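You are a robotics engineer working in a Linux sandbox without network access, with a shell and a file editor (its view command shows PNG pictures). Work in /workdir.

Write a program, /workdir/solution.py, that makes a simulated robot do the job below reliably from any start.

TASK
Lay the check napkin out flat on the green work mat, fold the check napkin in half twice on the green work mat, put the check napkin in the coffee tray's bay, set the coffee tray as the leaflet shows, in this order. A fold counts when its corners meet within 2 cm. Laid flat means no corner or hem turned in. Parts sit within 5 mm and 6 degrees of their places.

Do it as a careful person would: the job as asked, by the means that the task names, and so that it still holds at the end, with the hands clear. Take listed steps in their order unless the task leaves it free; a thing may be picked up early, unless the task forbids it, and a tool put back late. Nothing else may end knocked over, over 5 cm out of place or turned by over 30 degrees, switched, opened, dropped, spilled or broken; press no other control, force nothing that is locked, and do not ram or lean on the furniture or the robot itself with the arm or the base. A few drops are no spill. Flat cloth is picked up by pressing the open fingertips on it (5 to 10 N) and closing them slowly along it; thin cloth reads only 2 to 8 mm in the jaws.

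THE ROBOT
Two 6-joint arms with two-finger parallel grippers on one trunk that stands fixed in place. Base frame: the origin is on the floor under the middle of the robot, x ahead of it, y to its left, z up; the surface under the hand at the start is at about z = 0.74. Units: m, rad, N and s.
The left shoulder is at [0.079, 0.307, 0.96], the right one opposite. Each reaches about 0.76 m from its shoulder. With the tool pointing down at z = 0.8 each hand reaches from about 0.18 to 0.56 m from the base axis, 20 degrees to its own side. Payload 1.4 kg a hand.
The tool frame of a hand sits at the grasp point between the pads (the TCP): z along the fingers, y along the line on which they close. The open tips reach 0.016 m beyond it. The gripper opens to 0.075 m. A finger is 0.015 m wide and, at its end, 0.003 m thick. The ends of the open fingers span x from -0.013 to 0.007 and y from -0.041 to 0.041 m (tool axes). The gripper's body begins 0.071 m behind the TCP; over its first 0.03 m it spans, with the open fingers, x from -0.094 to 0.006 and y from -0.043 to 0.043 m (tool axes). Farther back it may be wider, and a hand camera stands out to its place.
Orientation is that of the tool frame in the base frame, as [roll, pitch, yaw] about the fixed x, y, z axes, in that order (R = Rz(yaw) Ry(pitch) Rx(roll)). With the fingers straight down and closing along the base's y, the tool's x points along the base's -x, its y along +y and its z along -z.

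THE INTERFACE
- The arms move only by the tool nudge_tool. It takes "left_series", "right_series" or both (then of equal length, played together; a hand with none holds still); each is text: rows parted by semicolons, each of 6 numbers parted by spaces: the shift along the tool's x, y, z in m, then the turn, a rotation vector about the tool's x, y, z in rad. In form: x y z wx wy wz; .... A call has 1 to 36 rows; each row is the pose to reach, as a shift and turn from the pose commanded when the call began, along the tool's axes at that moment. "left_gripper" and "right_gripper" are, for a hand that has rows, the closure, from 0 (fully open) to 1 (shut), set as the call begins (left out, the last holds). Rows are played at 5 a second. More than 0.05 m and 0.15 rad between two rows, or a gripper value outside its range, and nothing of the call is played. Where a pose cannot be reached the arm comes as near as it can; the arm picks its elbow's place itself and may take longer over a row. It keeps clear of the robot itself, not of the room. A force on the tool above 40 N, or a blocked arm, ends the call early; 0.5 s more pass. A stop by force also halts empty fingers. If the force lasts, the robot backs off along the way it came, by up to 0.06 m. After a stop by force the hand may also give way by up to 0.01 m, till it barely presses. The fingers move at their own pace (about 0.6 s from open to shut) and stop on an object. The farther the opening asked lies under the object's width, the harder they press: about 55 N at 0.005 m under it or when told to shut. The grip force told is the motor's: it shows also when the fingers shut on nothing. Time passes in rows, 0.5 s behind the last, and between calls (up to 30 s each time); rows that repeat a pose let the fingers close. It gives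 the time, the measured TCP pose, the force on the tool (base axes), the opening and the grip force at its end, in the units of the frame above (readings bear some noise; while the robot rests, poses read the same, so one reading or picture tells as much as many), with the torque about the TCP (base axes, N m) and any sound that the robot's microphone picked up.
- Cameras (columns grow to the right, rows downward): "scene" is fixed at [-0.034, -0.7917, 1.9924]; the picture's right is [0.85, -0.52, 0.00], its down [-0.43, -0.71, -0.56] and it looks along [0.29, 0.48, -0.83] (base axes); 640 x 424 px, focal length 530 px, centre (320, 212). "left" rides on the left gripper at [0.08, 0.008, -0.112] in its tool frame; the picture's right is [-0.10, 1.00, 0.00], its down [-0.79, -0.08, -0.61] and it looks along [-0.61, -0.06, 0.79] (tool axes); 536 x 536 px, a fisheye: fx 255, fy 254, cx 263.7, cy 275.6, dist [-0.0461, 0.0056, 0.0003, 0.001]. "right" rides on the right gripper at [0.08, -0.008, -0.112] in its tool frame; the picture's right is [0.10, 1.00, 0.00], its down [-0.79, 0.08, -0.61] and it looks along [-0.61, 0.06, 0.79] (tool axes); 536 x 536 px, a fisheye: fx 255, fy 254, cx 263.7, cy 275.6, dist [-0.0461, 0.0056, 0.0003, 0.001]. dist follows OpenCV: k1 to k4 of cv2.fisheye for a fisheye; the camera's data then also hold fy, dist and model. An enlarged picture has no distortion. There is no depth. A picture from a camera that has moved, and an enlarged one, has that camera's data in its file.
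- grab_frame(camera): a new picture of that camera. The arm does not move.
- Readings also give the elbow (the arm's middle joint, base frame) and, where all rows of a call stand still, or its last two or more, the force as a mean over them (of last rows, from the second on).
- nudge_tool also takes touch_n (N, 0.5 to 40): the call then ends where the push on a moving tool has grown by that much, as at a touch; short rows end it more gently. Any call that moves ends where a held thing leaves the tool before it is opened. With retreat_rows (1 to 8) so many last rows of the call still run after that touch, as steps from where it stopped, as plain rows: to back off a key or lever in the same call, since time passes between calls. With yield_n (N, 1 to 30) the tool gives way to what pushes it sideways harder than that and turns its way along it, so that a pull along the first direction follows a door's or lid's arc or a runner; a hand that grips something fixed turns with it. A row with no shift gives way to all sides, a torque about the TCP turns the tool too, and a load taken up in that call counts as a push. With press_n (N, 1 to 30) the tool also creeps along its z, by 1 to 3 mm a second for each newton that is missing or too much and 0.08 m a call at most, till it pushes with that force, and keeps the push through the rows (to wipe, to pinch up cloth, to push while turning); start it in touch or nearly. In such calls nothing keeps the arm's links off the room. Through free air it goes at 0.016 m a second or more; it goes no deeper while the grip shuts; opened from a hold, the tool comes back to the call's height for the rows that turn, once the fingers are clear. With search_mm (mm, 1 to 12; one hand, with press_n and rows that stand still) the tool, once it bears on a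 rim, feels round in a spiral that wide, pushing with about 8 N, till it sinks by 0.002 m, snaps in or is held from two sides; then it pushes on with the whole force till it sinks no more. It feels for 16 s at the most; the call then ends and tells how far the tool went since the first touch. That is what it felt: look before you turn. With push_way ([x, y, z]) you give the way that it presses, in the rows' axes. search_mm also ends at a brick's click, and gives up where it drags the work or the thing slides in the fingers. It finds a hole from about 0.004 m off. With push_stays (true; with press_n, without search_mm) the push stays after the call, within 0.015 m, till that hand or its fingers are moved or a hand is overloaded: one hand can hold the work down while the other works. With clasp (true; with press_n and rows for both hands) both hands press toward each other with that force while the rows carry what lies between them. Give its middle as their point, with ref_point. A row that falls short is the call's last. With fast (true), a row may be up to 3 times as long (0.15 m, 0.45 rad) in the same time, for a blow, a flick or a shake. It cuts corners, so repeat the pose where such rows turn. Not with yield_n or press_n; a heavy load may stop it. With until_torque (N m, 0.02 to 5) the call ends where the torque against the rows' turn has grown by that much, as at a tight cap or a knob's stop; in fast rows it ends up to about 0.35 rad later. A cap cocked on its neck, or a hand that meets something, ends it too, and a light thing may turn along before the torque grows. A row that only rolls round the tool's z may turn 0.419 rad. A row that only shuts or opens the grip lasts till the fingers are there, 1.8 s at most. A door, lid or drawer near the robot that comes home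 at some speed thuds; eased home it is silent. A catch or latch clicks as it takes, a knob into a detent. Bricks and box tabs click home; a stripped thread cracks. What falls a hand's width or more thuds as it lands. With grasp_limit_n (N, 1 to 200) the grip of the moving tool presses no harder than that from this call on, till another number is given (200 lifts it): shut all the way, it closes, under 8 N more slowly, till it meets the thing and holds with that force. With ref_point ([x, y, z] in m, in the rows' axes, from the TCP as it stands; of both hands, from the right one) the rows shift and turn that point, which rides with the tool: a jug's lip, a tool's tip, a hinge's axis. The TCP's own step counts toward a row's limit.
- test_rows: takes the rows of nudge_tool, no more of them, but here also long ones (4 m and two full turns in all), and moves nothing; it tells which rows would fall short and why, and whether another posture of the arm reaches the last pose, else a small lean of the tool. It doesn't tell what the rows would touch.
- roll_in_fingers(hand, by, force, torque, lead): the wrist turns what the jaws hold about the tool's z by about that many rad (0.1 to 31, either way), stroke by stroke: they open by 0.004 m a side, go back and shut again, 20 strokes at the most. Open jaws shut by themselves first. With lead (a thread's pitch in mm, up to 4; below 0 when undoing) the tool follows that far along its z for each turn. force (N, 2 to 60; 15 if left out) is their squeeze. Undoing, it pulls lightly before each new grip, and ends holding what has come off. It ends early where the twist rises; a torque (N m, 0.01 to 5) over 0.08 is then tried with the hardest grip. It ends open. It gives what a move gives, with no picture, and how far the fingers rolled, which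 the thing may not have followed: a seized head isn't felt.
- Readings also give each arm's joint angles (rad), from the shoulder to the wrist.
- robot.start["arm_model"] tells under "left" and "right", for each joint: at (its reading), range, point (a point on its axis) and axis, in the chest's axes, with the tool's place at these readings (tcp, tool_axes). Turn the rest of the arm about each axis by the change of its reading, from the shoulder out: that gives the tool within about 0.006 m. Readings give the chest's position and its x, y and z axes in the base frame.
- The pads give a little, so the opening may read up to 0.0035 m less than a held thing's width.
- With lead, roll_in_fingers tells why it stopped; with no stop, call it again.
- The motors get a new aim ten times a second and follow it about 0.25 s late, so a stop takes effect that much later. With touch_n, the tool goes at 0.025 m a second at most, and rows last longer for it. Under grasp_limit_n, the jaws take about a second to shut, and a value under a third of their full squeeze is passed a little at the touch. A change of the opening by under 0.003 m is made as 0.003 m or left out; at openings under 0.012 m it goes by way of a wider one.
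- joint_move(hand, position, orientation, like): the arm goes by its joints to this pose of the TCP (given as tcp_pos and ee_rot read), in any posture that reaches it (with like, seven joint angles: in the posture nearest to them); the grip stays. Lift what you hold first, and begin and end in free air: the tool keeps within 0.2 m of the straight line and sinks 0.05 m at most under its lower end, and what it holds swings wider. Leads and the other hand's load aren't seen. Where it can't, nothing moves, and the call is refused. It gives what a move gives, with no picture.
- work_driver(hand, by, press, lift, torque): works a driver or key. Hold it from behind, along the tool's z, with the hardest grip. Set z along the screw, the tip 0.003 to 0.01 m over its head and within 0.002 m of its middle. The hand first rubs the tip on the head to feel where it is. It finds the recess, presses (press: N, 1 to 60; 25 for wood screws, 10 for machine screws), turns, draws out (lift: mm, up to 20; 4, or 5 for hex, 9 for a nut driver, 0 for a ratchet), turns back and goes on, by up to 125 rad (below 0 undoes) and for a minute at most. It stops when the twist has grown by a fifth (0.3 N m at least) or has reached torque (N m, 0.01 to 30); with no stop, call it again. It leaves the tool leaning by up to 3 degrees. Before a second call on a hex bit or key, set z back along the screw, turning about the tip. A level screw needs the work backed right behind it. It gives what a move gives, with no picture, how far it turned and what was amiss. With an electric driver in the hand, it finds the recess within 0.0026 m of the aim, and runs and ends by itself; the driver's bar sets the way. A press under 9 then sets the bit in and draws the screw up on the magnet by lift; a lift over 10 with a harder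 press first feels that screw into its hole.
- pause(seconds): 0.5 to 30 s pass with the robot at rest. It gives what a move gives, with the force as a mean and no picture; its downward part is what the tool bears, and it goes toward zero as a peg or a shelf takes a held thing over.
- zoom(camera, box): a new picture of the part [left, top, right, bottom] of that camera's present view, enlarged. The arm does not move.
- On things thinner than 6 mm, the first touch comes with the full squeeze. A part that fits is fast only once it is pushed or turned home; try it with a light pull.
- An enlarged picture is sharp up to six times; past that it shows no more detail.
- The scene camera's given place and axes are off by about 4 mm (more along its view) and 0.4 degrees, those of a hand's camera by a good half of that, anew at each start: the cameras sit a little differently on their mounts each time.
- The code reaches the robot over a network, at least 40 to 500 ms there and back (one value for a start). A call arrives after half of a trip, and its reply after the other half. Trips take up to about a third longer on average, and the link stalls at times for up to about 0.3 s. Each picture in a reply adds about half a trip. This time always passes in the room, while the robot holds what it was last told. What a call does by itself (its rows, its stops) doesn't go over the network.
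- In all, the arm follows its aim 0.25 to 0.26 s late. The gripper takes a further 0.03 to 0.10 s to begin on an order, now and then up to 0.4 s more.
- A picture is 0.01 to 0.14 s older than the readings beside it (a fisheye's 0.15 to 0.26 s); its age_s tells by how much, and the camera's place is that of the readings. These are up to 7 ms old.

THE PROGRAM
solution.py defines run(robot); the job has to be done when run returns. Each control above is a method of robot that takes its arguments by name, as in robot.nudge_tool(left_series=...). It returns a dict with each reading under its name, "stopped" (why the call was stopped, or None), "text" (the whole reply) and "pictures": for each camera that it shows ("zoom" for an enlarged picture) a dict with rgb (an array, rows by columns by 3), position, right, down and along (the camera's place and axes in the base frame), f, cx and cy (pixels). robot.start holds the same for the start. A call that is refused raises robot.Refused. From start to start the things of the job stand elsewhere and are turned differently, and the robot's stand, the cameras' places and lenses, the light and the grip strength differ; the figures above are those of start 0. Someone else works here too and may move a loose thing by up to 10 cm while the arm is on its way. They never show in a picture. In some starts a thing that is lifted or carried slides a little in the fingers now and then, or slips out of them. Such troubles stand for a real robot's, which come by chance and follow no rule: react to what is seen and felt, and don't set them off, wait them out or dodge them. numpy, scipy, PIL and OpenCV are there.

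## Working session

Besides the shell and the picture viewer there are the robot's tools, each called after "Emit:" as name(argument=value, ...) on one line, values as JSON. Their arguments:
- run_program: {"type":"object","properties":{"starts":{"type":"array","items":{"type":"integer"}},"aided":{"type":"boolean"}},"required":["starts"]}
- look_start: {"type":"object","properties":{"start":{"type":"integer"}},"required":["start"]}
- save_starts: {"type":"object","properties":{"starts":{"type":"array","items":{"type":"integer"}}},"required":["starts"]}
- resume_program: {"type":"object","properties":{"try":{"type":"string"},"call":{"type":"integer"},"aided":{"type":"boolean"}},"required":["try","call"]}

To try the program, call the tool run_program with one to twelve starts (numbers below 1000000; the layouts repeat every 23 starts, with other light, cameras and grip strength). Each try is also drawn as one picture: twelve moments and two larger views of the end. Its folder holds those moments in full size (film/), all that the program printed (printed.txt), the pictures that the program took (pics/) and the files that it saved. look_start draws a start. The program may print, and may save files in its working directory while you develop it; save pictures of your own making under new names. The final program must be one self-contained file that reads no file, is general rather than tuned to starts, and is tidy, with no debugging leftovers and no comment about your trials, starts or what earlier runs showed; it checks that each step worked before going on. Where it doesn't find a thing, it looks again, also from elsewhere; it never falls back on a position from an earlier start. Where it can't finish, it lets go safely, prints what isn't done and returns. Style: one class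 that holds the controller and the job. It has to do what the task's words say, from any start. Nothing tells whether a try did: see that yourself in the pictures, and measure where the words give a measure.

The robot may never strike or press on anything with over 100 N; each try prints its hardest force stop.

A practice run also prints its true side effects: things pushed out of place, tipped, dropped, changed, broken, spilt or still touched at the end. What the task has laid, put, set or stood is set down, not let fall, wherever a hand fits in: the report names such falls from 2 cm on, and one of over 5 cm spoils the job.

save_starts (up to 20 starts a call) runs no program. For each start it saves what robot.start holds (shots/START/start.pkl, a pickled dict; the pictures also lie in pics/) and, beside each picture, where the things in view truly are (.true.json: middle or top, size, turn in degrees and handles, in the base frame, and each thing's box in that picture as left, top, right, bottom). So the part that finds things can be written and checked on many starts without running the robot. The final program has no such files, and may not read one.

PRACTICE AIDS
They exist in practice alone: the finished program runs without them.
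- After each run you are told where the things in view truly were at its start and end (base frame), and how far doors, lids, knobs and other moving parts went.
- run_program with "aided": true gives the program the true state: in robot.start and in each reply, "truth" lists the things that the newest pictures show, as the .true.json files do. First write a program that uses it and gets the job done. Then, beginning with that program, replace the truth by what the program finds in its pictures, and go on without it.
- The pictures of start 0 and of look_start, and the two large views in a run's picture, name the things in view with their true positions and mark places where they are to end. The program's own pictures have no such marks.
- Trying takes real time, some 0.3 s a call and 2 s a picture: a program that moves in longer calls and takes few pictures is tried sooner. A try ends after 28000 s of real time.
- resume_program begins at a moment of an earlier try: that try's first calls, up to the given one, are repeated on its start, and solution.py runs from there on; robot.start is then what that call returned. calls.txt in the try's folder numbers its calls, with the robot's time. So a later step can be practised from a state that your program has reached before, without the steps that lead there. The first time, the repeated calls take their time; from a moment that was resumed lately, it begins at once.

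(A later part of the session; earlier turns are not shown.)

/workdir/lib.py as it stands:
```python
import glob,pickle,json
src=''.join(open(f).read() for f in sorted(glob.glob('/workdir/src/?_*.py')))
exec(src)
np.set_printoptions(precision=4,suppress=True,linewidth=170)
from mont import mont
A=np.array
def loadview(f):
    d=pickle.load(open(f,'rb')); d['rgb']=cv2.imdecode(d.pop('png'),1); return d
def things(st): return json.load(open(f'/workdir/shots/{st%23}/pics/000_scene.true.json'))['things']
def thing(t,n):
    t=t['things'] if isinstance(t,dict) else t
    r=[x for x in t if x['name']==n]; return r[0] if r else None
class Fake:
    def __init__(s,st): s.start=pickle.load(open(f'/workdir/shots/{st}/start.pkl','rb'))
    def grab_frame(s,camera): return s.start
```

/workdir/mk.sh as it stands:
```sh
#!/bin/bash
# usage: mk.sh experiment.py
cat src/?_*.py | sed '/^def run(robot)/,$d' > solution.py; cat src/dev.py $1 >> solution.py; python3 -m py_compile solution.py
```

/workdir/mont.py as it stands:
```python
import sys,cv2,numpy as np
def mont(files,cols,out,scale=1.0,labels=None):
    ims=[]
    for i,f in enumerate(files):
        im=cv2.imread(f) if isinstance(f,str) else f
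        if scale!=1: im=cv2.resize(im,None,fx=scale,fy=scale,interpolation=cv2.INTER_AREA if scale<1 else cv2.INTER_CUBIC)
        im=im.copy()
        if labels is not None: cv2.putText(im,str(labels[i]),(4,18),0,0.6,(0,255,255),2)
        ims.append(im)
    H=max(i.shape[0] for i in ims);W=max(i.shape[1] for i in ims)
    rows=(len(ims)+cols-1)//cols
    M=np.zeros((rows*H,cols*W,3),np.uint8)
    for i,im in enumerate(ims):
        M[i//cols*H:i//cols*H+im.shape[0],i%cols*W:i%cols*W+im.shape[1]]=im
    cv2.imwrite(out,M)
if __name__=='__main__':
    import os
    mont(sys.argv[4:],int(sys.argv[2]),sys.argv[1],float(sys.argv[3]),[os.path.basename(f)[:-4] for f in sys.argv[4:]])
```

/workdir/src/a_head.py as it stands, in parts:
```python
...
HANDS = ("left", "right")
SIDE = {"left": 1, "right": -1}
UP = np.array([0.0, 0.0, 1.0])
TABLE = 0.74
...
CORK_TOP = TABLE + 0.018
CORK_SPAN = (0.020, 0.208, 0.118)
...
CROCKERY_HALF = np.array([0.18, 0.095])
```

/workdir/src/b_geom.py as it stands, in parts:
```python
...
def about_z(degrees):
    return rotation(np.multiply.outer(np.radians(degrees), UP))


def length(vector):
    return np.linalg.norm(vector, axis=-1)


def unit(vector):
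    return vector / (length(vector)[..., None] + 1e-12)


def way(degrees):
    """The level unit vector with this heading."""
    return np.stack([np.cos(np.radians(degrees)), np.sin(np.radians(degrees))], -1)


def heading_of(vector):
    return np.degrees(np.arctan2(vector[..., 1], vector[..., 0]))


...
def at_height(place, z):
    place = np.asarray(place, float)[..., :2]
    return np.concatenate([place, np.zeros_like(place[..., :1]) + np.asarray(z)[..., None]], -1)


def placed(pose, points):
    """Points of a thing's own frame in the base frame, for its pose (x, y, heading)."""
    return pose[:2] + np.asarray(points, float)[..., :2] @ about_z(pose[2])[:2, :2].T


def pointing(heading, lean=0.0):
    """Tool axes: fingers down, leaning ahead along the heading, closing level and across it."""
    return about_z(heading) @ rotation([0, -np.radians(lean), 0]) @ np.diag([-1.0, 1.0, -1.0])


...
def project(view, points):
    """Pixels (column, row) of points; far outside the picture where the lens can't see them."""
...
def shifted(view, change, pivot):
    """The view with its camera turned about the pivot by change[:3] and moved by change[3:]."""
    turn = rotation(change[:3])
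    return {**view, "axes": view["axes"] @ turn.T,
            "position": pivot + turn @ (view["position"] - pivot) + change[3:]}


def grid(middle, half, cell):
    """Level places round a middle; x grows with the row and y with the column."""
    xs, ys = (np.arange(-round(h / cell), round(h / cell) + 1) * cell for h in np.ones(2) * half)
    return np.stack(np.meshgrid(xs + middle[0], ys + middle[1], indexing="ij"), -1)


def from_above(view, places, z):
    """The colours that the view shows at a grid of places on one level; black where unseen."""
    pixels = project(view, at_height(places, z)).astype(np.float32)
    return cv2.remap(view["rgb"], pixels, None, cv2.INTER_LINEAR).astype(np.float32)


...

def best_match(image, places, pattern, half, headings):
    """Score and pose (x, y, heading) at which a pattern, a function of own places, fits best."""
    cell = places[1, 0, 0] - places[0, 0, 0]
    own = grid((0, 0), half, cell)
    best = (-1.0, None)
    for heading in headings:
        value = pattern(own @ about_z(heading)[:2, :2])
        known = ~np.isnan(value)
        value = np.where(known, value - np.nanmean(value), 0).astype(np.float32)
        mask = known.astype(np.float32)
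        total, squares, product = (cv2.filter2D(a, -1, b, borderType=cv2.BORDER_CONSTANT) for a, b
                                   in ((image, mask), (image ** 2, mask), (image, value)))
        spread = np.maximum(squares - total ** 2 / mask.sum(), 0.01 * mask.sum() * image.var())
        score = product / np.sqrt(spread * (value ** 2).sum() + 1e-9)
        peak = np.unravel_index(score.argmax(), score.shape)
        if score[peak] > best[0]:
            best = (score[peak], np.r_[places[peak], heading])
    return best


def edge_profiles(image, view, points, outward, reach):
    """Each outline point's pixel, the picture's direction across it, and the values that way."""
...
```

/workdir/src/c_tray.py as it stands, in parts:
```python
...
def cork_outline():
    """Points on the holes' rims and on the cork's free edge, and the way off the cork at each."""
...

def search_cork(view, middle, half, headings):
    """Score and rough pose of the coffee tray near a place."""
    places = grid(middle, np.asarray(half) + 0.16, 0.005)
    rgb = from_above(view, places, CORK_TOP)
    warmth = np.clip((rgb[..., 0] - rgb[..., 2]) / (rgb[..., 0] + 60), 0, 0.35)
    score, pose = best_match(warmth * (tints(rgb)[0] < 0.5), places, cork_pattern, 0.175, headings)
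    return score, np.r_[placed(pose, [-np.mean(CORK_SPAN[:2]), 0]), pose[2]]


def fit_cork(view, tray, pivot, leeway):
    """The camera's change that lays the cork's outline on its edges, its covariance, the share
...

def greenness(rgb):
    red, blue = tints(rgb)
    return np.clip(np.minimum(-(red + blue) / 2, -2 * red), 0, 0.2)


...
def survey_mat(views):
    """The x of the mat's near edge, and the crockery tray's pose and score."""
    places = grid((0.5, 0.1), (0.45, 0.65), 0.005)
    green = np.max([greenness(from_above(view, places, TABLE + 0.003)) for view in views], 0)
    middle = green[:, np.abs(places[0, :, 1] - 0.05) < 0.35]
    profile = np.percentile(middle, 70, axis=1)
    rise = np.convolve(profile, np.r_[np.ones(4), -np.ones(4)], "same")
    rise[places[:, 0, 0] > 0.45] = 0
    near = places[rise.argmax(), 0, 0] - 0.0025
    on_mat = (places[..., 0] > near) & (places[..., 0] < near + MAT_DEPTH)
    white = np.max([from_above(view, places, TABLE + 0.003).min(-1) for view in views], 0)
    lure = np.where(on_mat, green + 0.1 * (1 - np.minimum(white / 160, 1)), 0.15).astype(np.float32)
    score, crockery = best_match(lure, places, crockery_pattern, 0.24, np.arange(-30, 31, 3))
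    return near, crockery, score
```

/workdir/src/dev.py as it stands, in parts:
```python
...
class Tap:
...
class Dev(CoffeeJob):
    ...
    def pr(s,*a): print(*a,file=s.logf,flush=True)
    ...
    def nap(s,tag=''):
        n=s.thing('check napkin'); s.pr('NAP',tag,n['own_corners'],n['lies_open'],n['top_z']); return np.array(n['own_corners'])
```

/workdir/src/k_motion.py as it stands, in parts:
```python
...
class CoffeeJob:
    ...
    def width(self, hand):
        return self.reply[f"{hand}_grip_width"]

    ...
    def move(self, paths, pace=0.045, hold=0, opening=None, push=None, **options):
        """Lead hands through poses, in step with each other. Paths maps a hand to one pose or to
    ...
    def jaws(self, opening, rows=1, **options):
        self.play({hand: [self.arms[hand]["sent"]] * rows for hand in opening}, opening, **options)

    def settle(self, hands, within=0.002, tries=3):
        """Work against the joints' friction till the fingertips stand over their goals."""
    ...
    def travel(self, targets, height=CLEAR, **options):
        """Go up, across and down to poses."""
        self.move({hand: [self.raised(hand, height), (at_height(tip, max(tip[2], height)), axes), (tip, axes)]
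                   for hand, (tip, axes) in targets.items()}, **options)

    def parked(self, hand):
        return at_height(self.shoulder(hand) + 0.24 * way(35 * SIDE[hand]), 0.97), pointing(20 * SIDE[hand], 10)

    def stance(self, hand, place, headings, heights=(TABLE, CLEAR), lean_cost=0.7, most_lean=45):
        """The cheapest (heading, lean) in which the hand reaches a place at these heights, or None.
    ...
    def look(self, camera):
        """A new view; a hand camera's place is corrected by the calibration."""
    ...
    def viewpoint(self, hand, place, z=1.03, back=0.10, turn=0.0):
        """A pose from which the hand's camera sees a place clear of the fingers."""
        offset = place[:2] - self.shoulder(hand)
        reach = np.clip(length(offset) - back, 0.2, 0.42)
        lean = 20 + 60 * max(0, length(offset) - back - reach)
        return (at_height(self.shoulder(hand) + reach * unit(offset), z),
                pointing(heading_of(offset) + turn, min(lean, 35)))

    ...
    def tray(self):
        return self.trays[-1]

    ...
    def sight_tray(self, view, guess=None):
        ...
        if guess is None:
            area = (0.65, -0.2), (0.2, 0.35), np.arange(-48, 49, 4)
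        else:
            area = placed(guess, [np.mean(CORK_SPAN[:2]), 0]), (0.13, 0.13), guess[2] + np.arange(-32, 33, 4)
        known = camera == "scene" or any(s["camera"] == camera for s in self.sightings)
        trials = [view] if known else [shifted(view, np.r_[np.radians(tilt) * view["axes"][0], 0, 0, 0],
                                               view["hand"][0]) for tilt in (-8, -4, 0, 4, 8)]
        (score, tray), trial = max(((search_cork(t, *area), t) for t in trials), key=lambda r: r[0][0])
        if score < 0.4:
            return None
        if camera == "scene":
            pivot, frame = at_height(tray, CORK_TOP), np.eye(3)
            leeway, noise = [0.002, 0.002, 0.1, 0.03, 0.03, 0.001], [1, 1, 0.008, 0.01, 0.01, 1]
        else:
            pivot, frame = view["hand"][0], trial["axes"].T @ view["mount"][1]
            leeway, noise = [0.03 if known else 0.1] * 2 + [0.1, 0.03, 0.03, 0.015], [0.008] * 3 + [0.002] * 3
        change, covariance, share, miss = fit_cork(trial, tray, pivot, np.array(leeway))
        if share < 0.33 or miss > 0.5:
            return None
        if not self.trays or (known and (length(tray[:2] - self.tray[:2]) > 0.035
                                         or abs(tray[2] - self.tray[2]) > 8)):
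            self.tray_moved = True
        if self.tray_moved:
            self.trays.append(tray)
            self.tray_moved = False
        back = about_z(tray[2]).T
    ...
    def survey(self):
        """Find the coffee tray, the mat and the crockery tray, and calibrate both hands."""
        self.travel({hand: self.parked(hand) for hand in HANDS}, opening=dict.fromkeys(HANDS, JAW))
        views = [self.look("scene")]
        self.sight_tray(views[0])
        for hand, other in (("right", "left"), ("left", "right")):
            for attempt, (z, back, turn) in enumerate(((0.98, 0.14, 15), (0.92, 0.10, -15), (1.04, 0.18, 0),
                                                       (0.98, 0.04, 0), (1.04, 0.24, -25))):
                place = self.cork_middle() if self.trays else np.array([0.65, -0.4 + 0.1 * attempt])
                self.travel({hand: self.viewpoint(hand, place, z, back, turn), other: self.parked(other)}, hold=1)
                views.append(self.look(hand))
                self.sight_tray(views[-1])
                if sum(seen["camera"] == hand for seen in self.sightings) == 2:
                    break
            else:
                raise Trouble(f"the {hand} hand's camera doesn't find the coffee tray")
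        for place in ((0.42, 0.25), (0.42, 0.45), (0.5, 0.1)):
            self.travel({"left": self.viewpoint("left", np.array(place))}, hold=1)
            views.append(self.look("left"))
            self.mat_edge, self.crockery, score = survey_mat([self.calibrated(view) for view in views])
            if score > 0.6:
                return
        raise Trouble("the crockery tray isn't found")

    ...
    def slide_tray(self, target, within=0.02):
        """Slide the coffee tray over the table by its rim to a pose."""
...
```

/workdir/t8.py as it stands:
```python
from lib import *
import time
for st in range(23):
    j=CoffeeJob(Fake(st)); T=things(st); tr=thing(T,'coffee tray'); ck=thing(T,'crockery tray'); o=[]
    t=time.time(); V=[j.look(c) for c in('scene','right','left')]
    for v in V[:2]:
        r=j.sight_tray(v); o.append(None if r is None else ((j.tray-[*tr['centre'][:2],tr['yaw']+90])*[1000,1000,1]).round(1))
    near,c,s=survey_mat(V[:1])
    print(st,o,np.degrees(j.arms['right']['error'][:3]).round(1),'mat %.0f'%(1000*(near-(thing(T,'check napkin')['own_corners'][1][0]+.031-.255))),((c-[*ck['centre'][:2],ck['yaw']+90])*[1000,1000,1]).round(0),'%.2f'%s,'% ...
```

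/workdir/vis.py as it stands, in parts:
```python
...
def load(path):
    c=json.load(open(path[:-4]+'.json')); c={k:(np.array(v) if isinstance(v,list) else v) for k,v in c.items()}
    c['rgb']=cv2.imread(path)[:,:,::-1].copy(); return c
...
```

View /workdir/v/a.png

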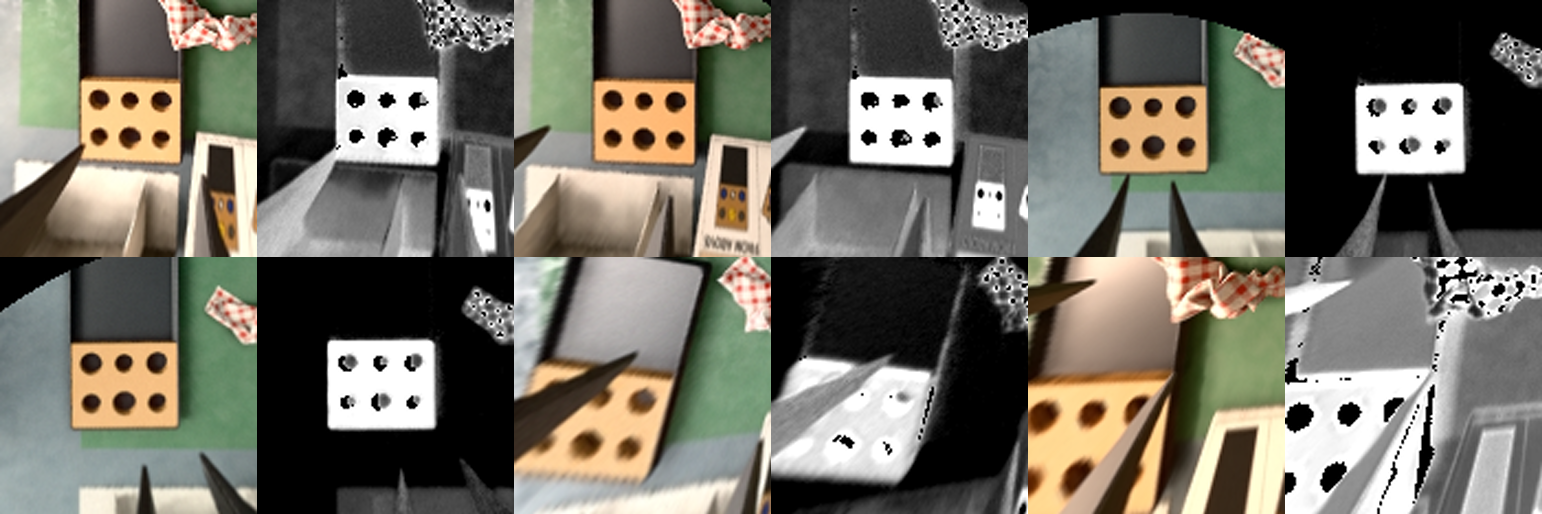

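```bash
cd /workdir && cat > t11.py <<'E'
from lib import *
ims=[]
for f in ['008_start3/view009','008_start7/view003','008_start12/view003','008_start6/view003']:
    v=loadview(f'runs/{f}.pkl'); tr=thing(v['truth'],'coffee tray'); g=np.r_[tr['centre'][:2],tr['yaw']+90]
    area = placed(g, [np.mean(CORK_SPAN[:2]), 0]), (0.13, 0.13), g[2] + np.arange(-32, 33, 4)
    s,p=search_cork(v,*area); ch,cov,sh,ms=fit_cork(v,p,v['hand'][0],A([.1,.1,.1,.03,.03,.015])); print(sh,ms,ch)
    w=shifted(v,ch,v['hand'][0]); own=grid((0.114,0),(0.11,0.135),0.0004)
    im=from_above(w,placed(p,own),CORK_TOP)[...,::-1].astype(np.uint8).copy()
    for q in cork_outline()[0]:
        r,c=(q-own[0,0])/0.0004; cv2.circle(im,(int(round(c)),int(round(r))),1,(0,255,0),-1)
    ims.append(im)
mont(ims,2,'v/a.png',1)
E
python3 t11.py
```

```text
0.7320574162679426 0.5824718900642143 [ 0.0011  0.0005  0.0033  0.0005 -0.004  -0.0023]
0.7511961722488039 0.2574272498999932 [ 0.0094 -0.0186 -0.006  -0.0076 -0.0042 -0.0023]
0.7416267942583732 0.29958987207855536 [-0.0159 -0.01    0.0257 -0.0072 -0.0053  0.001 ]
0.7703349282296651 0.5036904418966828 [ 0.0082  0.0038  0.0167 -0.0086 -0.0063 -0.0023]
```

View /workdir/v/a.png

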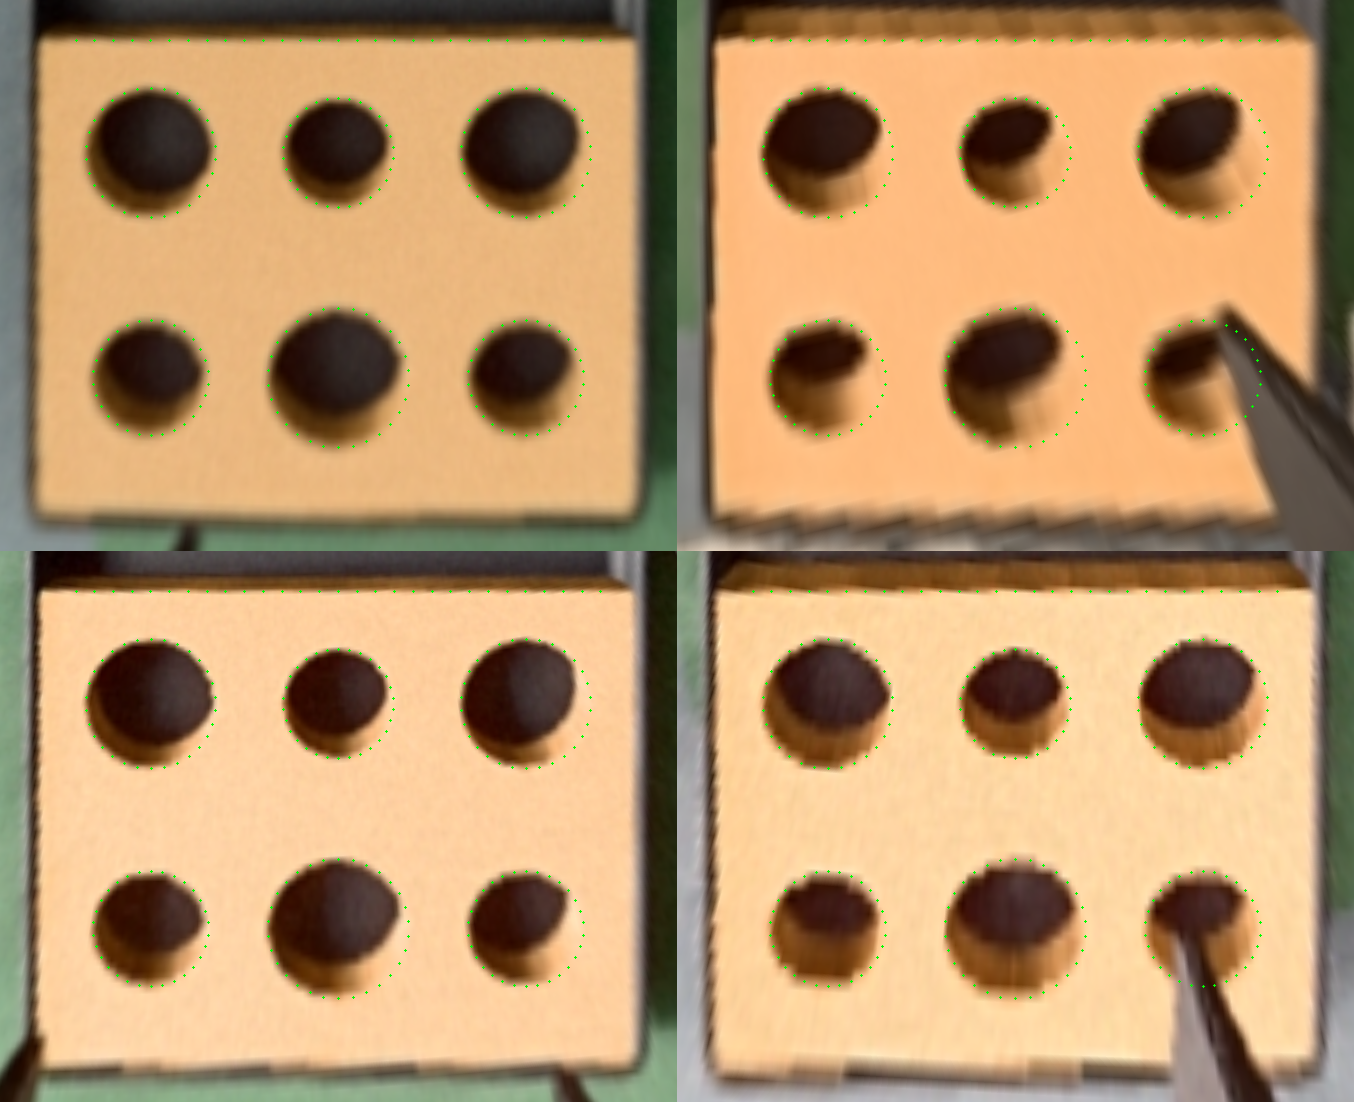

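```bash
cd /workdir && python3 - <<'E'
import re
p='src/c_tray.py'; s=open(p).read()
a=s.index('def search_cork'); b=s.index('def greenness')
s=s[:a]+'''def corkness(rgb):
    return np.clip(rgb[..., 0] - 0.6 * rgb[..., 2], 0, None)


def search_cork(view, middle, half, headings):
    """Score and rough pose of the coffee tray near a place."""
    places = grid(middle, np.asarray(half) + 0.15, 0.005)
    image = corkness(from_above(view, places, CORK_TOP))
    score, pose = best_match(image, places, cork_pattern, 0.175, headings, margin=0.15)
    return score, np.r_[placed(pose, [-np.mean(CORK_SPAN[:2]), 0]), pose[2]]


def fit_cork(view, tray, pivot, leeway):
    """The camera's change that lays the cork's outline on its edges, its covariance, the share
    of the outline that was found, and the median miss in pixels."""
    own, outward = cork_outline()
    points = at_height(placed(tray, own), CORK_TOP)
    outward = at_height(outward, 0.0) @ about_z(tray[2]).T
    image = corkness(view["rgb"])
    scale = view["f"] / length(points.mean(0) - view["position"])
    leeway = np.r_[leeway, 0.5]     # the last unknown: how many pixels the bright cork blooms
    change = np.zeros(7)
    for reach in (0.009, 0.006, 0.004, 0.002, 0.001):
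        pixels, across, offsets, values = edge_profiles(
            image, shifted(view, change[:6], pivot), points, outward, max(reach * scale, 1.5) + 1.5)
        level = np.percentile(values[:, 0], 80)
        fall = values[:, :-4] - values[:, 4:]
        edge = (fall[:, 1:-1] >= fall[:, :-2]) & (fall[:, 1:-1] > fall[:, 2:])
        edge &= (fall[:, 1:-1] > 0.06 * level) & (values[:, :-6] > 0.65 * level)
        seen = edge.any(1)
        if seen.mean() < 0.15:
            return change[:6], np.eye(6), 0.0, np.inf
        edges = (pixels + offsets[3:-3][edge.argmax(1)][:, None] * across)[seen]

        def misses(change):
            off = project(shifted(view, change[:6], pivot), points[seen]) - edges
            return np.r_[(off * across[seen]).sum(1) + change[6], change / leeway]

        fit = least_squares(misses, change, loss="cauchy", f_scale=0.7, x_scale=leeway, max_nfev=15)
        change = fit.x
    miss = np.abs(fit.fun[:-7])
    covariance = np.linalg.inv(fit.jac.T @ fit.jac)[:6, :6]
    return change[:6], covariance, (miss < 0.8).sum() / len(seen), np.median(miss)


'''+s[b:]
s=s.replace('crockery_pattern, 0.24, np.arange(-30, 31, 3))','crockery_pattern, 0.24, np.arange(-30, 31, 3), 0.1)')
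open(p,'w').write(s)
p='src/b_geom.py'; s=open(p).read()
s=s.replace('''def best_match(image, places, pattern, half, headings):
    """Score and pose (x, y, heading) at which a pattern, a function of own places, fits best."""
    cell = places[1, 0, 0] - places[0, 0, 0]
''','''def best_match(image, places, pattern, half, headings, margin):
    """Score and pose (x, y, heading) at which a pattern, a function of own places, fits best."""
    cell = places[1, 0, 0] - places[0, 0, 0]
    inside = ((places > places[0, 0] + margin) & (places < places[-1, -1] - margin)).all(-1)
''').replace("score = product / np.sqrt(spread * (value ** 2).sum() + 1e-9)","score = inside * product / np.sqrt(spread * (value ** 2).sum() + 1e-9)")
open(p,'w').write(s)
E
cat > t10.py <<'E'
from lib import *
for f in sorted(glob.glob('runs/008*/view*.pkl')):
    v=loadview(f); tr=thing(v['truth'],'coffee tray'); g=np.r_[tr['centre'][:2],tr['yaw']+90]
    area = placed(g, [np.mean(CORK_SPAN[:2]), 0]), (0.13, 0.13), g[2] + np.arange(-32, 33, 4)
    sc=v['camera']=='scene'
    (s,p),t=max([(search_cork(t,*area),t) for t in ([v] if sc else [shifted(v, np.r_[np.radians(tilt) * v["axes"][0], 0, 0, 0], v["hand"][0]) for tilt in (-8,-4,0,4,8)])],key=lambda r:r[0][0])
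    r=fit_cork(t,p,at_height(p,CORK_TOP) if sc else v['hand'][0],A([0.002, 0.002, 0.1, 0.03, 0.03, 0.001] if sc else [.1,.1,.1,.03,.03,.015]))
    print(f[9:],v['camera'],'%.2f'%s,(p-g).round(3),'%.2f %.2f'%r[2:],np.degrees(np.sqrt(np.diag(r[1])[:3])).round(1))
E
python3 t10.py; python3 t8.py | cut -c1-80
```

```text
start12/view001.pkl scene 0.40 [0.07 0.01 0.  ] 0.13 0.86 [0.1 0.1 1.1]
start12/view002.pkl right 0.85 [-0.015 -0.003  4.   ] 0.69 0.24 [0.5 0.5 0.2]
start12/view003.pkl right 0.88 [ 0.    -0.003  4.   ] 0.80 0.24 [0.4 0.4 0.2]
start12/view004.pkl left 0.88 [ 0.    -0.003  4.   ] 0.95 0.22 [0.4 0.4 0.3]
start12/view005.pkl left 0.82 [-0.005  0.007  4.   ] 0.91 0.17 [0.3 0.3 0.3]
start12/view006.pkl left 0.89 [-0.005 -0.003  4.   ] 0.94 0.18 [0.4 0.5 0.3]
start12/view007.pkl left 0.88 [-0.005 -0.003  4.   ] 0.94 0.24 [0.3 0.4 0.3]
start12/view008.pkl left 0.88 [0.005 0.01  0.   ] 0.94 0.22 [0.4 0.5 0.3]
start15/view001.pkl scene 0.90 [0.005 0.01  0.   ] 0.87 0.35 [0.1 0.1 0.3]
start15/view002.pkl right 0.66 [-0.005 -0.005  0.   ] 0.66 0.19 [0.4 0.5 0.4]
start15/view003.pkl right 0.75 [-0.005 -0.023  4.   ] 0.78 0.24 [0.3 0.3 0.5]
start15/view004.pkl left 0.63 [-0.035 -0.02   0.   ] 0.84 0.24 [0.4 0.4 0.5]
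start15/view005.pkl left 0.51 [-0.015 -0.012 -4.   ] 0.71 0.21 [0.4 0.4 0.5]
start15/view006.pkl left 0.79 [-0.03  -0.015  0.   ] 0.90 0.20 [0.4 0.4 0.4]
start15/view007.pkl left 0.79 [-0.025 -0.012 -4.   ] 0.88 0.23 [0.4 0.4 0.5]
start15/view008.pkl left 0.63 [-0.005 -0.002 -4.   ] 0.81 0.18 [0.5 0.5 0.5]
start3/view001.pkl scene 0.25 [-0.017 -0.191 32.   ] 0.00 inf [57.3 57.3 57.3]
start3/view002.pkl right 0.87 [ 0.    -0.015  0.   ] 0.74 0.23 [0.4 0.5 0.2]
start3/view003.pkl right 0.86 [ 0.006  0.008 -4.   ] 0.82 0.21 [0.4 0.4 0.2]
start3/view004.pkl left 0.84 [-0.01  -0.015  0.   ] 0.93 0.21 [0.4 0.3 0.3]
start3/view005.pkl left 0.85 [ 0.    -0.015  0.   ] 0.93 0.24 [0.3 0.3 0.3]
start3/view006.pkl left 0.90 [-0.005  0.005  0.   ] 0.97 0.21 [0.4 0.4 0.3]
start3/view007.pkl left 0.86 [-0.02   0.015  0.   ] 0.98 0.22 [0.4 0.4 0.4]
start3/view008.pkl right 0.34 [-0.01  -0.015  0.   ] 0.39 0.24 [0.6 0.4 0.7]
start3/view009.pkl right 0.89 [ 0.   -0.01  0.  ] 0.87 0.20 [0.4 0.4 0.3]
start3/view010.pkl scene 0.40 [ 0.023 -0.1   32.   ] 0.00 inf [57.3 57.3 57.3]
start3/view011.pkl right 0.90 [ 0.   -0.01  0.  ] 0.86 0.15 [0.6 0.5 0.3]
start3/view012.pkl scene 0.39 [ 0.023 -0.1   32.   ] 0.00 inf [57.3 57.3 57.3]
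start3/view013.pkl right 0.93 [-0.02  0.    0.  ] 0.89 0.16 [0.6 0.7 0.2]
start3/view014.pkl scene 0.39 [ 0.023 -0.1   32.   ] 0.00 inf [57.3 57.3 57.3]
start6/view001.pkl scene 0.94 [-0.01   0.005  0.   ] 0.99 0.21 [0.1 0.1 0.2]
start6/view002.pkl right 0.85 [-0.013 -0.007 -4.   ] 0.86 0.24 [0.4 0.4 0.3]
start6/view003.pkl right 0.80 [ 0.005 -0.01   0.   ] 0.85 0.18 [0.3 0.3 0.3]
start6/view004.pkl left 0.49 [-0.002 -0.023  4.   ] 0.71 0.16 [0.5 0.5 0.7]
start6/view005.pkl left 0.43 [-0.007 -0.098  4.   ] 0.47 0.38 [0.6 0.6 1.2]
start6/view006.pkl left 0.84 [-0.002 -0.028  4.   ] 0.96 0.18 [0.4 0.4 0.5]
start6/view007.pkl left 0.80 [ 0.003 -0.028  4.   ] 0.98 0.21 [0.4 0.4 0.6]
start6/view008.pkl left 0.62 [ 0.015 -0.015  0.   ] 0.86 0.18 [0.5 0.4 0.6]
start7/view001.pkl scene 0.88 [-0.02  -0.005  0.   ] 0.83 0.20 [0.1 0.1 0.3]
start7/view002.pkl right 0.87 [-0.01  -0.005  0.   ] 0.75 0.23 [0.5 0.4 0.4]
start7/view003.pkl right 0.81 [-0.01  0.    0.  ] 0.78 0.15 [0.4 0.3 0.4]
start7/view004.pkl left 0.81 [-0.02   0.008 -4.   ] 0.88 0.18 [0.4 0.4 0.4]
start7/view005.pkl left 0.78 [-0.015  0.008 -4.   ] 0.94 0.21 [0.3 0.3 0.3]
start7/view006.pkl left 0.86 [-0.015  0.013 -4.   ] 0.92 0.20 [0.4 0.4 0.3]
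start7/view007.pkl left 0.82 [-0.015  0.008 -4.   ] 0.96 0.18 [0.4 0.3 0.4]
start7/view008.pkl left 0.86 [-0.015  0.008 -4.   ] 0.95 0.16 [0.4 0.4 0.3]
0 [array([5.4, 2.6, 0.1]), None] [0. 0. 0.] mat 3 [ 140. -574.   19.] 0.63 0.8s
1 [array([ 8.6,  4.1, -0.4]), None] [0. 0. 0.] mat 8 [13. 13.  1.] 0.78 0.7s
2 [array([-1.5,  6.7,  0.4]), array([0.3, 5. , 0.6])] [-6.3 -1.3  5.1] mat -3 [-
3 [None, array([-3.8,  9.4, -3.4])] [ 2.7 -1.5  1. ] mat 3 [ 7. -8.  0.] 0.80 1.
4 [array([11. , -7.8,  0.8]), array([10.4, -4. ,  1. ])] [-0.3  0.5  6.7] mat 8 
5 [array([ 8.7, -3.6,  0.7]), array([ 5. , -1.8,  0.6])] [-2.4  3.5 -2.4] mat 68
6 [array([-6.8,  1.6,  0.3]), None] [0. 0. 0.] mat -13 [-11.   3.   1.] 0.90 1.1
7 [array([-13.8,  -4. ,   0.4]), array([-11.3,  -1.6,   0.1])] [ 3.5  1.3 -1. ] 
8 [array([ 1.7,  6.2, -0.2]), None] [0. 0. 0.] mat 47 [3. 3. 1.] 0.80 0.7s
9 [array([ 3.6, -0.2, -0.4]), array([ 1.7,  0.6, -0.4])] [-0.7  0.6 -1.1] mat 3 
10 [array([9.6, 8.5, 0.5]), None] [0. 0. 0.] mat 7 [ 4.  4. -1.] 0.84 0.8s
11 [array([10.1, -6.5, -0.6]), None] [0. 0. 0.] mat 8 [10. -6.  1.] 0.81 0.7s
12 [array([-8.1,  4.2,  0.1]), array([0.5, 1.9, 0.1])] [-2.2  1.1  2.1] mat 18 [
13 [array([ 4.8, -5.5,  0.2]), None] [0. 0. 0.] mat 42 [ 6. -7. -1.] 0.80 0.9s
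14 [array([ 2.7, 19.4,  0. ]), array([ 3.3, 19. ,  0. ])] [ 1.6  0.4 -0.6] mat -
15 [array([ 6.3, 10.2,  0.4]), None] [0. 0. 0.] mat 3 [ 9. 19.  3.] 0.76 0.7s
16 [array([  4.3, -11. ,  -0.2]), array([-0.9, -3.5, -0.4])] [ 2.8  1.2 -3.6] ma
17 [array([ -4. , -11.9,  -0.2]), array([-0.5, -6. , -0.4])] [-0.1  1.7  0.4] ma
18 [array([-3.5,  3. , -0.4]), None] [0. 0. 0.] mat -3 [4. 5. 1.] 0.78 1.0s
19 [array([18.9, -2.2, -0.1]), None] [0. 0. 0.] mat 13 [19.  0. -1.] 0.83 1.0s
20 [array([-11.9,   7.2,   0.4]), None] [0. 0. 0.] mat -8 [-4.  5.  0.] 0.82 0.9
21 [array([  9.6, -13.1,   0.2]), array([ 4.5, -5.3, -0.3])] [3.6 3.2 3.5] mat 8
22 [array([5.3, 4. , 0.1]), array([ 4.2,  4.5, -0.2])] [ 2.5  0.2 -3.3] mat 3 [6
```

```bash
cd /workdir && python3 - <<'E'
p='src/k_motion.py'; s=open(p).read()
s=s.replace("if score < 0.4:","if score < 0.33:").replace("if share < 0.33 or miss > 0.5:","if share < 0.9 - score or share < 0.35 or miss > 0.42:")
s=s.replace('''((0.98, 0.14, 15), (0.92, 0.10, -15), (1.04, 0.18, 0),
                                                       (0.98, 0.04, 0), (1.04, 0.24, -25))''','''((1.03, 0.14, 15), (0.98, 0.06, -15), (1.06, 0.18, 0),
                                                       (0.98, 0.02, 0), (1.06, 0.24, -25))''').replace("min(lean, 35)","min(lean, 45)")
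open(p,'w').write(s)
p='src/dev.py'; s=open(p).read()
s+='''
    def save(s,tag):
        d={k:v for k,v in s.__dict__.items() if k not in('robot','logf','reply','t0')}; d['calls']=s.robot.n
        pickle.dump(d,open('state_%s.pkl'%tag,'wb')); s.pr('SAVED',tag,'call',s.robot.n,'clock',s.reply['clock'])
    def top(s,hand,place,tag='',z=1.04,back=0.12,turn=0):
        s.travel({hand:s.viewpoint(hand,A(place),z,back,turn)},hold=1); v=s.look(hand)
        im=from_above(v,grid(place,0.27,0.001),TABLE+0.002)[::-1,::-1,::-1].astype(np.uint8).copy()
        C=s.nap(tag)
        for i,c in enumerate(C): cv2.putText(im,str(i),(int(270-(c[1]-place[1])*1000)-4,int(270-(c[0]-place[0])*1000)+4),0,0.45,(255,0,0),1)
        cv2.imwrite('top%03d_%s.png'%(s.nv,tag),im); return C
def resumed(robot,path):
    s=Dev.__new__(Dev); s.__dict__.update(pickle.load(open(path,'rb'))); s.logf=open('log.txt','w'); s.t0=time.time()
    s.robot=Tap(robot,s); s.robot.n=s.calls; s.reply=robot.start; return s
'''
open(p,'w').write(s)
E
cat > src/l_cloth.py <<'E'

    # ------------------------------------------------------------ handling the napkin

    def holds_cloth(self, hand):
        return 0.0007 < self.width(hand) < 0.02

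    def pinch(self, grips, opening=0.03, press=7.0, floor=TABLE):
        """Pinch up cloth; grips maps a hand to (place, heading, lean). Gives the hands that hold."""
        def at(z):
            return {hand: (at_height(place, floor + z), pointing(heading, lean))
                    for hand, (place, heading, lean) in grips.items()}

        self.travel(at(0.03), opening=dict.fromkeys(grips, opening))
        self.settle(grips, within=0.003, tries=1)
        self.move(at(0.003), pace=0.015, push=dict.fromkeys(grips, -press * UP))
        self.jaws(dict.fromkeys(grips, 0), rows=3, grasp_limit_n=30)
        self.move(at(0.02), pace=0.01)
        return [hand for hand in grips if self.holds_cloth(hand)]

    def pair(self, x, z, half, y=None, turn=45, lean=10):
        """Poses of both hands side by side."""
        y = self.middle if y is None else y
        return {hand: (np.array([x, y + SIDE[hand] * half, z]), pointing(-SIDE[hand] * turn, lean))
                for hand in HANDS}

    def span(self):
        return length(self.pose("left")[0] - self.pose("right")[0])
E
cat > e3.py <<'E'

def grip(j,hand,place,d,kind='ridge'):
    h=heading_of(d)
    hs=[(h,0),(h+180,10)] if kind=='ridge' else [(h+90,0),(h-90,0)]
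    hs+=[(a+s*k,c+k) for a,c in hs for s in(1,-1) for k in(15,30,45)]
    st=j.stance(hand,place,hs); j.pr('GRIP',hand,place.round(3),round(h),st); return (place,*st)
def taut(j,x,z,start,y=None,turn=45):
    for w in np.arange(start,0.5,0.02):
        j.move(j.pair(x,z,w/2,y,turn),pace=0.03); j.pr('SPAN %.3f %.3f'%(w,j.span()))
        if w-j.span()>0.022: break
    return j.span()
def lay(j,xn,L,half,y=None,turn=45,run=0.36,zend=0.008,lean=10):
    P=[j.pair(xn+run,TABLE+L+0.01,half,y,turn),j.pair(xn+run-0.02,TABLE+L-0.03,half,y,turn),j.pair(xn+0.10,TABLE+0.07,half,y,turn,lean),j.pair(xn+0.02,TABLE+0.02,half,y,turn,lean),j.pair(xn,TABLE+zend,half,y,turn,lean)]
    j.move(P[0],hold=2); j.move({h:[p[h] for p in P[1:]] for h in HANDS},pace=0.035)
def run(robot):
    j=Dev(robot)
    j.survey()
    low=placed(j.crockery,CROCKERY_HALF*A([[1,-1],[-1,-1]]))[:,1].min()
    yc=j.middle=min(0.02,low-0.25); xn=j.xn=j.mat_edge+0.045
    j.slide_tray(A([j.mat_edge+0.24,yc-0.42,0.]))
    n=j.thing('check napkin'); m=A(n['centre']); C=j.top('right',m[:2],'heap'); j.save('heap')
    d0=unit((m-C[0])[:2])
    G={'left':grip(j,'left',C[0][:2]+0.02*d0,d0),'right':grip(j,'right',C[2][:2]+0.05*way(-44)+0.012*way(46),way(46))}
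    j.pr('HOLD',j.pinch(G))
    j.travel(j.pair(xn+0.2,1.04,0.14),height=0.9)
    w=taut(j,xn+0.2,1.04,0.34); j.nap('hang')
    lay(j,xn,0.25,w/2-0.005,run=0.33)
    j.jaws({'right':0.04}); C=j.top('right',[xn+0.14,yc],'tri'); j.save('tri')
    D=unit((C[2]-C[0])[:2]); k=max((1,3),key=lambda i:abs(D[0]*(C[i]-C[0])[1]-D[1]*(C[i]-C[0])[0]))
    d=unit(((C[0]+C[2])/2-C[k])[:2])
    j.pr('HOLD',j.pinch({'right':grip(j,'right',C[k][:2]+0.02*d,d)}))
    j.travel(j.pair(xn+0.2,1.1,0.12),height=0.9)
    w=taut(j,xn+0.2,1.1,0.27); j.nap('hang2'); j.look('scene')
    lay(j,xn,0.32,w/2)
    j.jaws({'right':0.04,'left':0.04}); j.travel({'left':j.parked('left')})
    C=j.top('right',[xn+0.15,yc],'flat'); j.save('flat')
E
./mk.sh e3.py
```

```text
(no output)
```

Emit:
run_program(starts=[0,11,14,19,5], aided=true)

```text
start 0: the program ran to its end; ended at 105 s after 63 calls; force stops 0; side effects: none; picture: runs/009_start0/film.png
truly, at the start (base frame, m): check napkin middle [0.481, -0.065, 0.763], its own corners [[0.52, 0.063, 0.743], [0.489, -0.054, 0.74], [0.372, -0.16, 0.741], [0.527, -0.074, 0.751]], 20% lying open; coffee tray's bay top [0.476, -0.371, 0.746], turned -75.0 degrees; coffee tray middle [0.567, -0.346, 0.75], turned -75.0 degrees; blue coffee beaker middle [0.34, 0.325, 0.771], turned -94.0 degrees; blue coffee beaker middle [0.419, 0.234, 0.771], turned -94.0 degrees; cream pourer middle [0.504, 0.229, 0.778], turned -94.0 degrees; small tumbler middle [0.51, 0.313, 0.782], turned -94.0 degrees; small tumbler middle [0.589, 0.223, 0.782], turned -94.0 degrees; yellow sugar pot middle [0.425, 0.319, 0.77], turned -94.0 degrees; sugar pot lid middle [0.335, 0.24, 0.759], turned -94.0 degrees; crockery tray middle [0.465, 0.274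, 0.746], turned -94.0 degrees
truly, at the end (base frame, m): check napkin middle [0.49, 0.146, 0.755], its own corners [[0.299, 0.194, 0.75], [0.616, 0.21, 0.746], [0.41, 0.059, 0.741], [0.597, 0.086, 0.763]], 30% lying open; green work mat top [0.52, -0.05, 0.74], turned 0.0 degrees; coffee tray's bay top [0.411, -0.484, 0.746], turned -89.0 degrees; coffee tray middle [0.505, -0.482, 0.75], turned -89.0 degrees; blue coffee beaker middle [0.346, 0.334, 0.771], turned -95.0 degrees; blue coffee beaker middle [0.423, 0.241, 0.771], turned -95.0 degrees; cream pourer middle [0.507, 0.234, 0.778], turned -95.0 degrees; small tumbler middle [0.515, 0.318, 0.782], turned -95.0 degrees; small tumbler middle [0.592, 0.226, 0.782], turned -95.0 degrees; yellow sugar pot middle [0.43, 0.326, 0.77], turned -95.0 degrees; sugar pot lid middle [0.338, 0.249, 0.759], turned -95.0 degrees; crockery tray middle [0.469, 0.28, 0.746], turned -95.0 degrees

start 11: the program ran to its end; ended at 120 s after 62 calls; force stops 0; side effects: none; picture: runs/009_start11/film.png
truly, at the start (base frame, m): check napkin middle [0.481, 0.135, 0.763], its own corners [[0.52, 0.263, 0.743], [0.489, 0.146, 0.74], [0.372, 0.04, 0.741], [0.527, 0.126, 0.751]], 20% lying open; coffee tray's bay top [0.445, -0.223, 0.746], turned -86.0 degrees; coffee tray middle [0.539, -0.217, 0.75], turned -86.0 degrees; blue coffee beaker middle [0.324, 0.537, 0.771], turned -85.0 degrees; blue coffee beaker middle [0.417, 0.46, 0.771], turned -85.0 degrees; cream pourer middle [0.501, 0.468, 0.778], turned -85.0 degrees; small tumbler middle [0.494, 0.552, 0.782], turned -85.0 degrees; small tumbler middle [0.586, 0.475, 0.782], turned -85.0 degrees; yellow sugar pot middle [0.409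, 0.544, 0.77], turned -85.0 degrees; sugar pot lid middle [0.332, 0.452, 0.759], turned -85.0 degrees; crockery tray middle [0.455, 0.506, 0.746], turned -85.0 degrees
truly, at the end (base frame, m): check napkin middle [0.496, 0.248, 0.755], its own corners [[0.294, 0.267, 0.741], [0.573, 0.278, 0.748], [0.434, 0.218, 0.741], [0.587, 0.26, 0.778]], 24% lying open; green work mat top [0.52, 0.15, 0.74], turned 0.0 degrees; coffee tray's bay top [0.399, -0.403, 0.746], turned -89.0 degrees; coffee tray middle [0.494, -0.4, 0.75], turned -89.0 degrees; blue coffee beaker middle [0.324, 0.537, 0.771], turned -85.0 degrees; blue coffee beaker middle [0.417, 0.46, 0.771], turned -85.0 degrees; cream pourer middle [0.501, 0.468, 0.778], turned -85.0 degrees; small tumbler middle [0.494, 0.552, 0.782], turned -85.0 degrees; small tumbler middle [0.586, 0.475, 0.782], turned -85.0 degrees; yellow sugar pot middle [0.409, 0.544, 0.77], turned -85.0 degrees; sugar pot lid middle [0.332, 0.452, 0.759], turned -85.0 degrees; crockery tray middle [0.455, 0.506, 0.746], turned -85.0 degrees

start 14: the program crashed; ended at 50 s after 27 calls; force stops 0; side effects: ct napkin is still touched; picture: runs/009_start14/film.png
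truly, at the start (base frame, m): check napkin middle [0.531, 0.035, 0.763], its own corners [[0.57, 0.163, 0.743], [0.539, 0.046, 0.74], [0.422, -0.06, 0.741], [0.577, 0.026, 0.751]], 20% lying open; coffee tray's bay top [0.512, -0.258, 0.746], turned -87.0 degrees; coffee tray middle [0.607, -0.253, 0.75], turned -87.0 degrees; blue coffee beaker middle [0.39, 0.456, 0.771], turned -92.0 degrees; blue coffee beaker middle [0.471, 0.367, 0.771], turned -92.0 degrees; cream pourer middle [0.556, 0.364, 0.778], turned -92.0 degrees; small tumbler middle [0.559, 0.449, 0.782], turned -92.0 degrees; small tumbler middle [0.641, 0.36, 0.782], turned -92.0 degrees; yellow sugar pot middle [0.475, 0.452, 0.77], turned -92.0 degrees; sugar pot lid middle [0.386, 0.371, 0.759], turned -92.0 degrees; crockery tray middle [0.515, 0.408, 0.746], turned -92.0 degrees
truly, at the end (base frame, m): check napkin middle [0.536, -0.041, 0.828], its own corners [[0.508, 0.113, 0.741], [0.527, -0.004, 0.741], [0.488, -0.113, 0.935], [0.578, -0.056, 0.824]], 19% lying open; coffee tray's bay top [0.45, -0.389, 0.746], turned -89.0 degrees; coffee tray middle [0.545, -0.388, 0.75], turned -89.0 degrees; blue coffee beaker middle [0.39, 0.456, 0.771], turned -92.0 degrees; blue coffee beaker middle [0.471, 0.367, 0.771], turned -92.0 degrees; cream pourer middle [0.556, 0.364, 0.778], turned -92.0 degrees; small tumbler middle [0.559, 0.449, 0.782], turned -92.0 degrees; small tumbler middle [0.641, 0.36, 0.782], turned -92.0 degrees; yellow sugar pot middle [0.475, 0.452, 0.77], turned -92.0 degrees; sugar pot lid middle [0.386, 0.371, 0.759], turned -92.0 degrees; crockery tray middle [0.515, 0.408, 0.746], turned -92.0 degrees; coffee tray leaflet middle [0.879, 0.235, 0.873], turned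 -90.0 degrees
Traceback (most recent call last):
  File "solution.py", line 769, in run
    j.travel(j.pair(xn+0.2,1.04,0.14),height=0.9)
    ~~~~~~~~^^^^^^^^^^^^^^^^^^^^^^^^^^^^^^^^^^^^^
  File "solution.py", line 461, in travel
    self.move({hand: [self.raised(hand, height), (at_height(tip, max(tip[2], height)), axes), (tip, axes)]
    ~~~~~~~~~^^^^^^^^^^^^^^^^^^^^^^^^^^^^^^^^^^^^^^^^^^^^^^^^^^^^^^^^^^^^^^^^^^^^^^^^^^^^^^^^^^^^^^^^^^^^^
  File "solution.py", line 405, in move
    self.play({hand: joints + joints[-1:] * (count - len(joints))
    ~~~~~~~~~^^^^^^^^^^^^^^^^^^^^^^^^^^^^^^^^^^^^^^^^^^^^^^^^^^^^
  File "solution.py", line 711, in play
    try: CoffeeJob.play(s,series,opening,**o)
         ~~~~~~~~~~~~~~^^^^^^^^^^^^^^^^^^^^^^
  File "solution.py", line 433, in play
    raise Trouble(self.reply["stopped"] or "an arm fell short")
<run_path>.Trouble: stopped in row 9 (left hand): the held thing left the tool; the commanded pose is now the measured one

start 19: the program ran to its end; ended at 118 s after 62 calls; force stops 0; side effects: none; picture: runs/009_start19/film.png
truly, at the start (base frame, m): check napkin middle [0.481, 0.035, 0.763], its own corners [[0.52, 0.163, 0.743], [0.489, 0.046, 0.74], [0.372, -0.06, 0.741], [0.527, 0.026, 0.751]], 20% lying open; coffee tray's bay top [0.449, -0.318, 0.746], turned -87.0 degrees; coffee tray middle [0.544, -0.313, 0.75], turned -87.0 degrees; blue coffee beaker middle [0.341, 0.409, 0.771], turned -86.0 degrees; blue coffee beaker middle [0.431, 0.329, 0.771], turned -86.0 degrees; cream pourer middle [0.516, 0.335, 0.778], turned -86.0 degrees; small tumbler middle [0.511, 0.42, 0.782], turned -86.0 degrees; small tumbler middle [0.601, 0.34, 0.782], turned -86.0 degrees; yellow sugar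 pot middle [0.426, 0.414, 0.77], turned -86.0 degrees; sugar pot lid middle [0.347, 0.324, 0.759], turned -86.0 degrees; crockery tray middle [0.471, 0.375, 0.746], turned -86.0 degrees
truly, at the end (base frame, m): check napkin middle [0.511, 0.242, 0.751], its own corners [[0.3, 0.281, 0.754], [0.619, 0.277, 0.764], [0.525, 0.212, 0.74], [0.569, 0.168, 0.741]], 33% lying open; green work mat top [0.52, 0.05, 0.74], turned 0.0 degrees; coffee tray's bay top [0.403, -0.396, 0.746], turned -89.0 degrees; coffee tray middle [0.498, -0.394, 0.75], turned -89.0 degrees; blue coffee beaker middle [0.341, 0.409, 0.771], turned -86.0 degrees; blue coffee beaker middle [0.431, 0.329, 0.771], turned -86.0 degrees; cream pourer middle [0.516, 0.335, 0.778], turned -86.0 degrees; small tumbler middle [0.511, 0.42, 0.782], turned -86.0 degrees; small tumbler middle [0.601, 0.34, 0.782], turned -86.0 degrees; yellow sugar pot middle [0.426, 0.414, 0.77], turned -86.0 degrees; sugar pot lid middle [0.347, 0.324, 0.759], turned -86.0 degrees; crockery tray middle [0.471, 0.375, 0.746], turned -86.0 degrees

start 5: the program ran to its end; ended at 105 s after 62 calls; force stops 0; side effects: none; picture: runs/009_start5/film.png
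truly, at the start (base frame, m): check napkin middle [0.431, 0.135, 0.763], its own corners [[0.47, 0.263, 0.743], [0.439, 0.146, 0.74], [0.322, 0.04, 0.741], [0.477, 0.126, 0.751]], 20% lying open; coffee tray's bay top [0.422, -0.134, 0.746], turned -80.0 degrees; coffee tray middle [0.515, -0.117, 0.75], turned -80.0 degrees; blue coffee beaker middle [0.289, 0.535, 0.771], turned -94.0 degrees; blue coffee beaker middle [0.368, 0.444, 0.771], turned -94.0 degrees; cream pourer middle [0.453, 0.438, 0.778], turned -94.0 degrees; small tumbler middle [0.459, 0.523, 0.782], turned -94.0 degrees; small tumbler middle [0.538, 0.432, 0.782], turned -94.0 degrees; yellow sugar pot middle [0.374, 0.529, 0.77], turned -94.0 degrees; sugar pot lid middle [0.283, 0.45, 0.759], turned -94.0 degrees; crockery tray middle [0.413, 0.483, 0.746], turned -94.0 degrees
truly, at the end (base frame, m): check napkin middle [0.45, 0.245, 0.751], its own corners [[0.243, 0.273, 0.743], [0.565, 0.27, 0.754], [0.412, 0.202, 0.741], [0.527, 0.218, 0.753]], 26% lying open; green work mat top [0.47, 0.15, 0.74], turned 0.0 degrees; coffee tray's bay top [0.352, -0.397, 0.746], turned -89.0 degrees; coffee tray middle [0.447, -0.395, 0.75], turned -89.0 degrees; blue coffee beaker middle [0.289, 0.535, 0.771], turned -94.0 degrees; blue coffee beaker middle [0.368, 0.444, 0.771], turned -94.0 degrees; cream pourer middle [0.453, 0.438, 0.778], turned -94.0 degrees; small tumbler middle [0.459, 0.523, 0.782], turned -94.0 degrees; small tumbler middle [0.538, 0.432, 0.782], turned -94.0 degrees; yellow sugar pot middle [0.374, 0.529, 0.77], turned -94.0 degrees; sugar pot lid middle [0.283, 0.45, 0.759], turned -94.0 degrees; crockery tray middle [0.413, 0.483, 0.746], turned -94.0 degrees
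```

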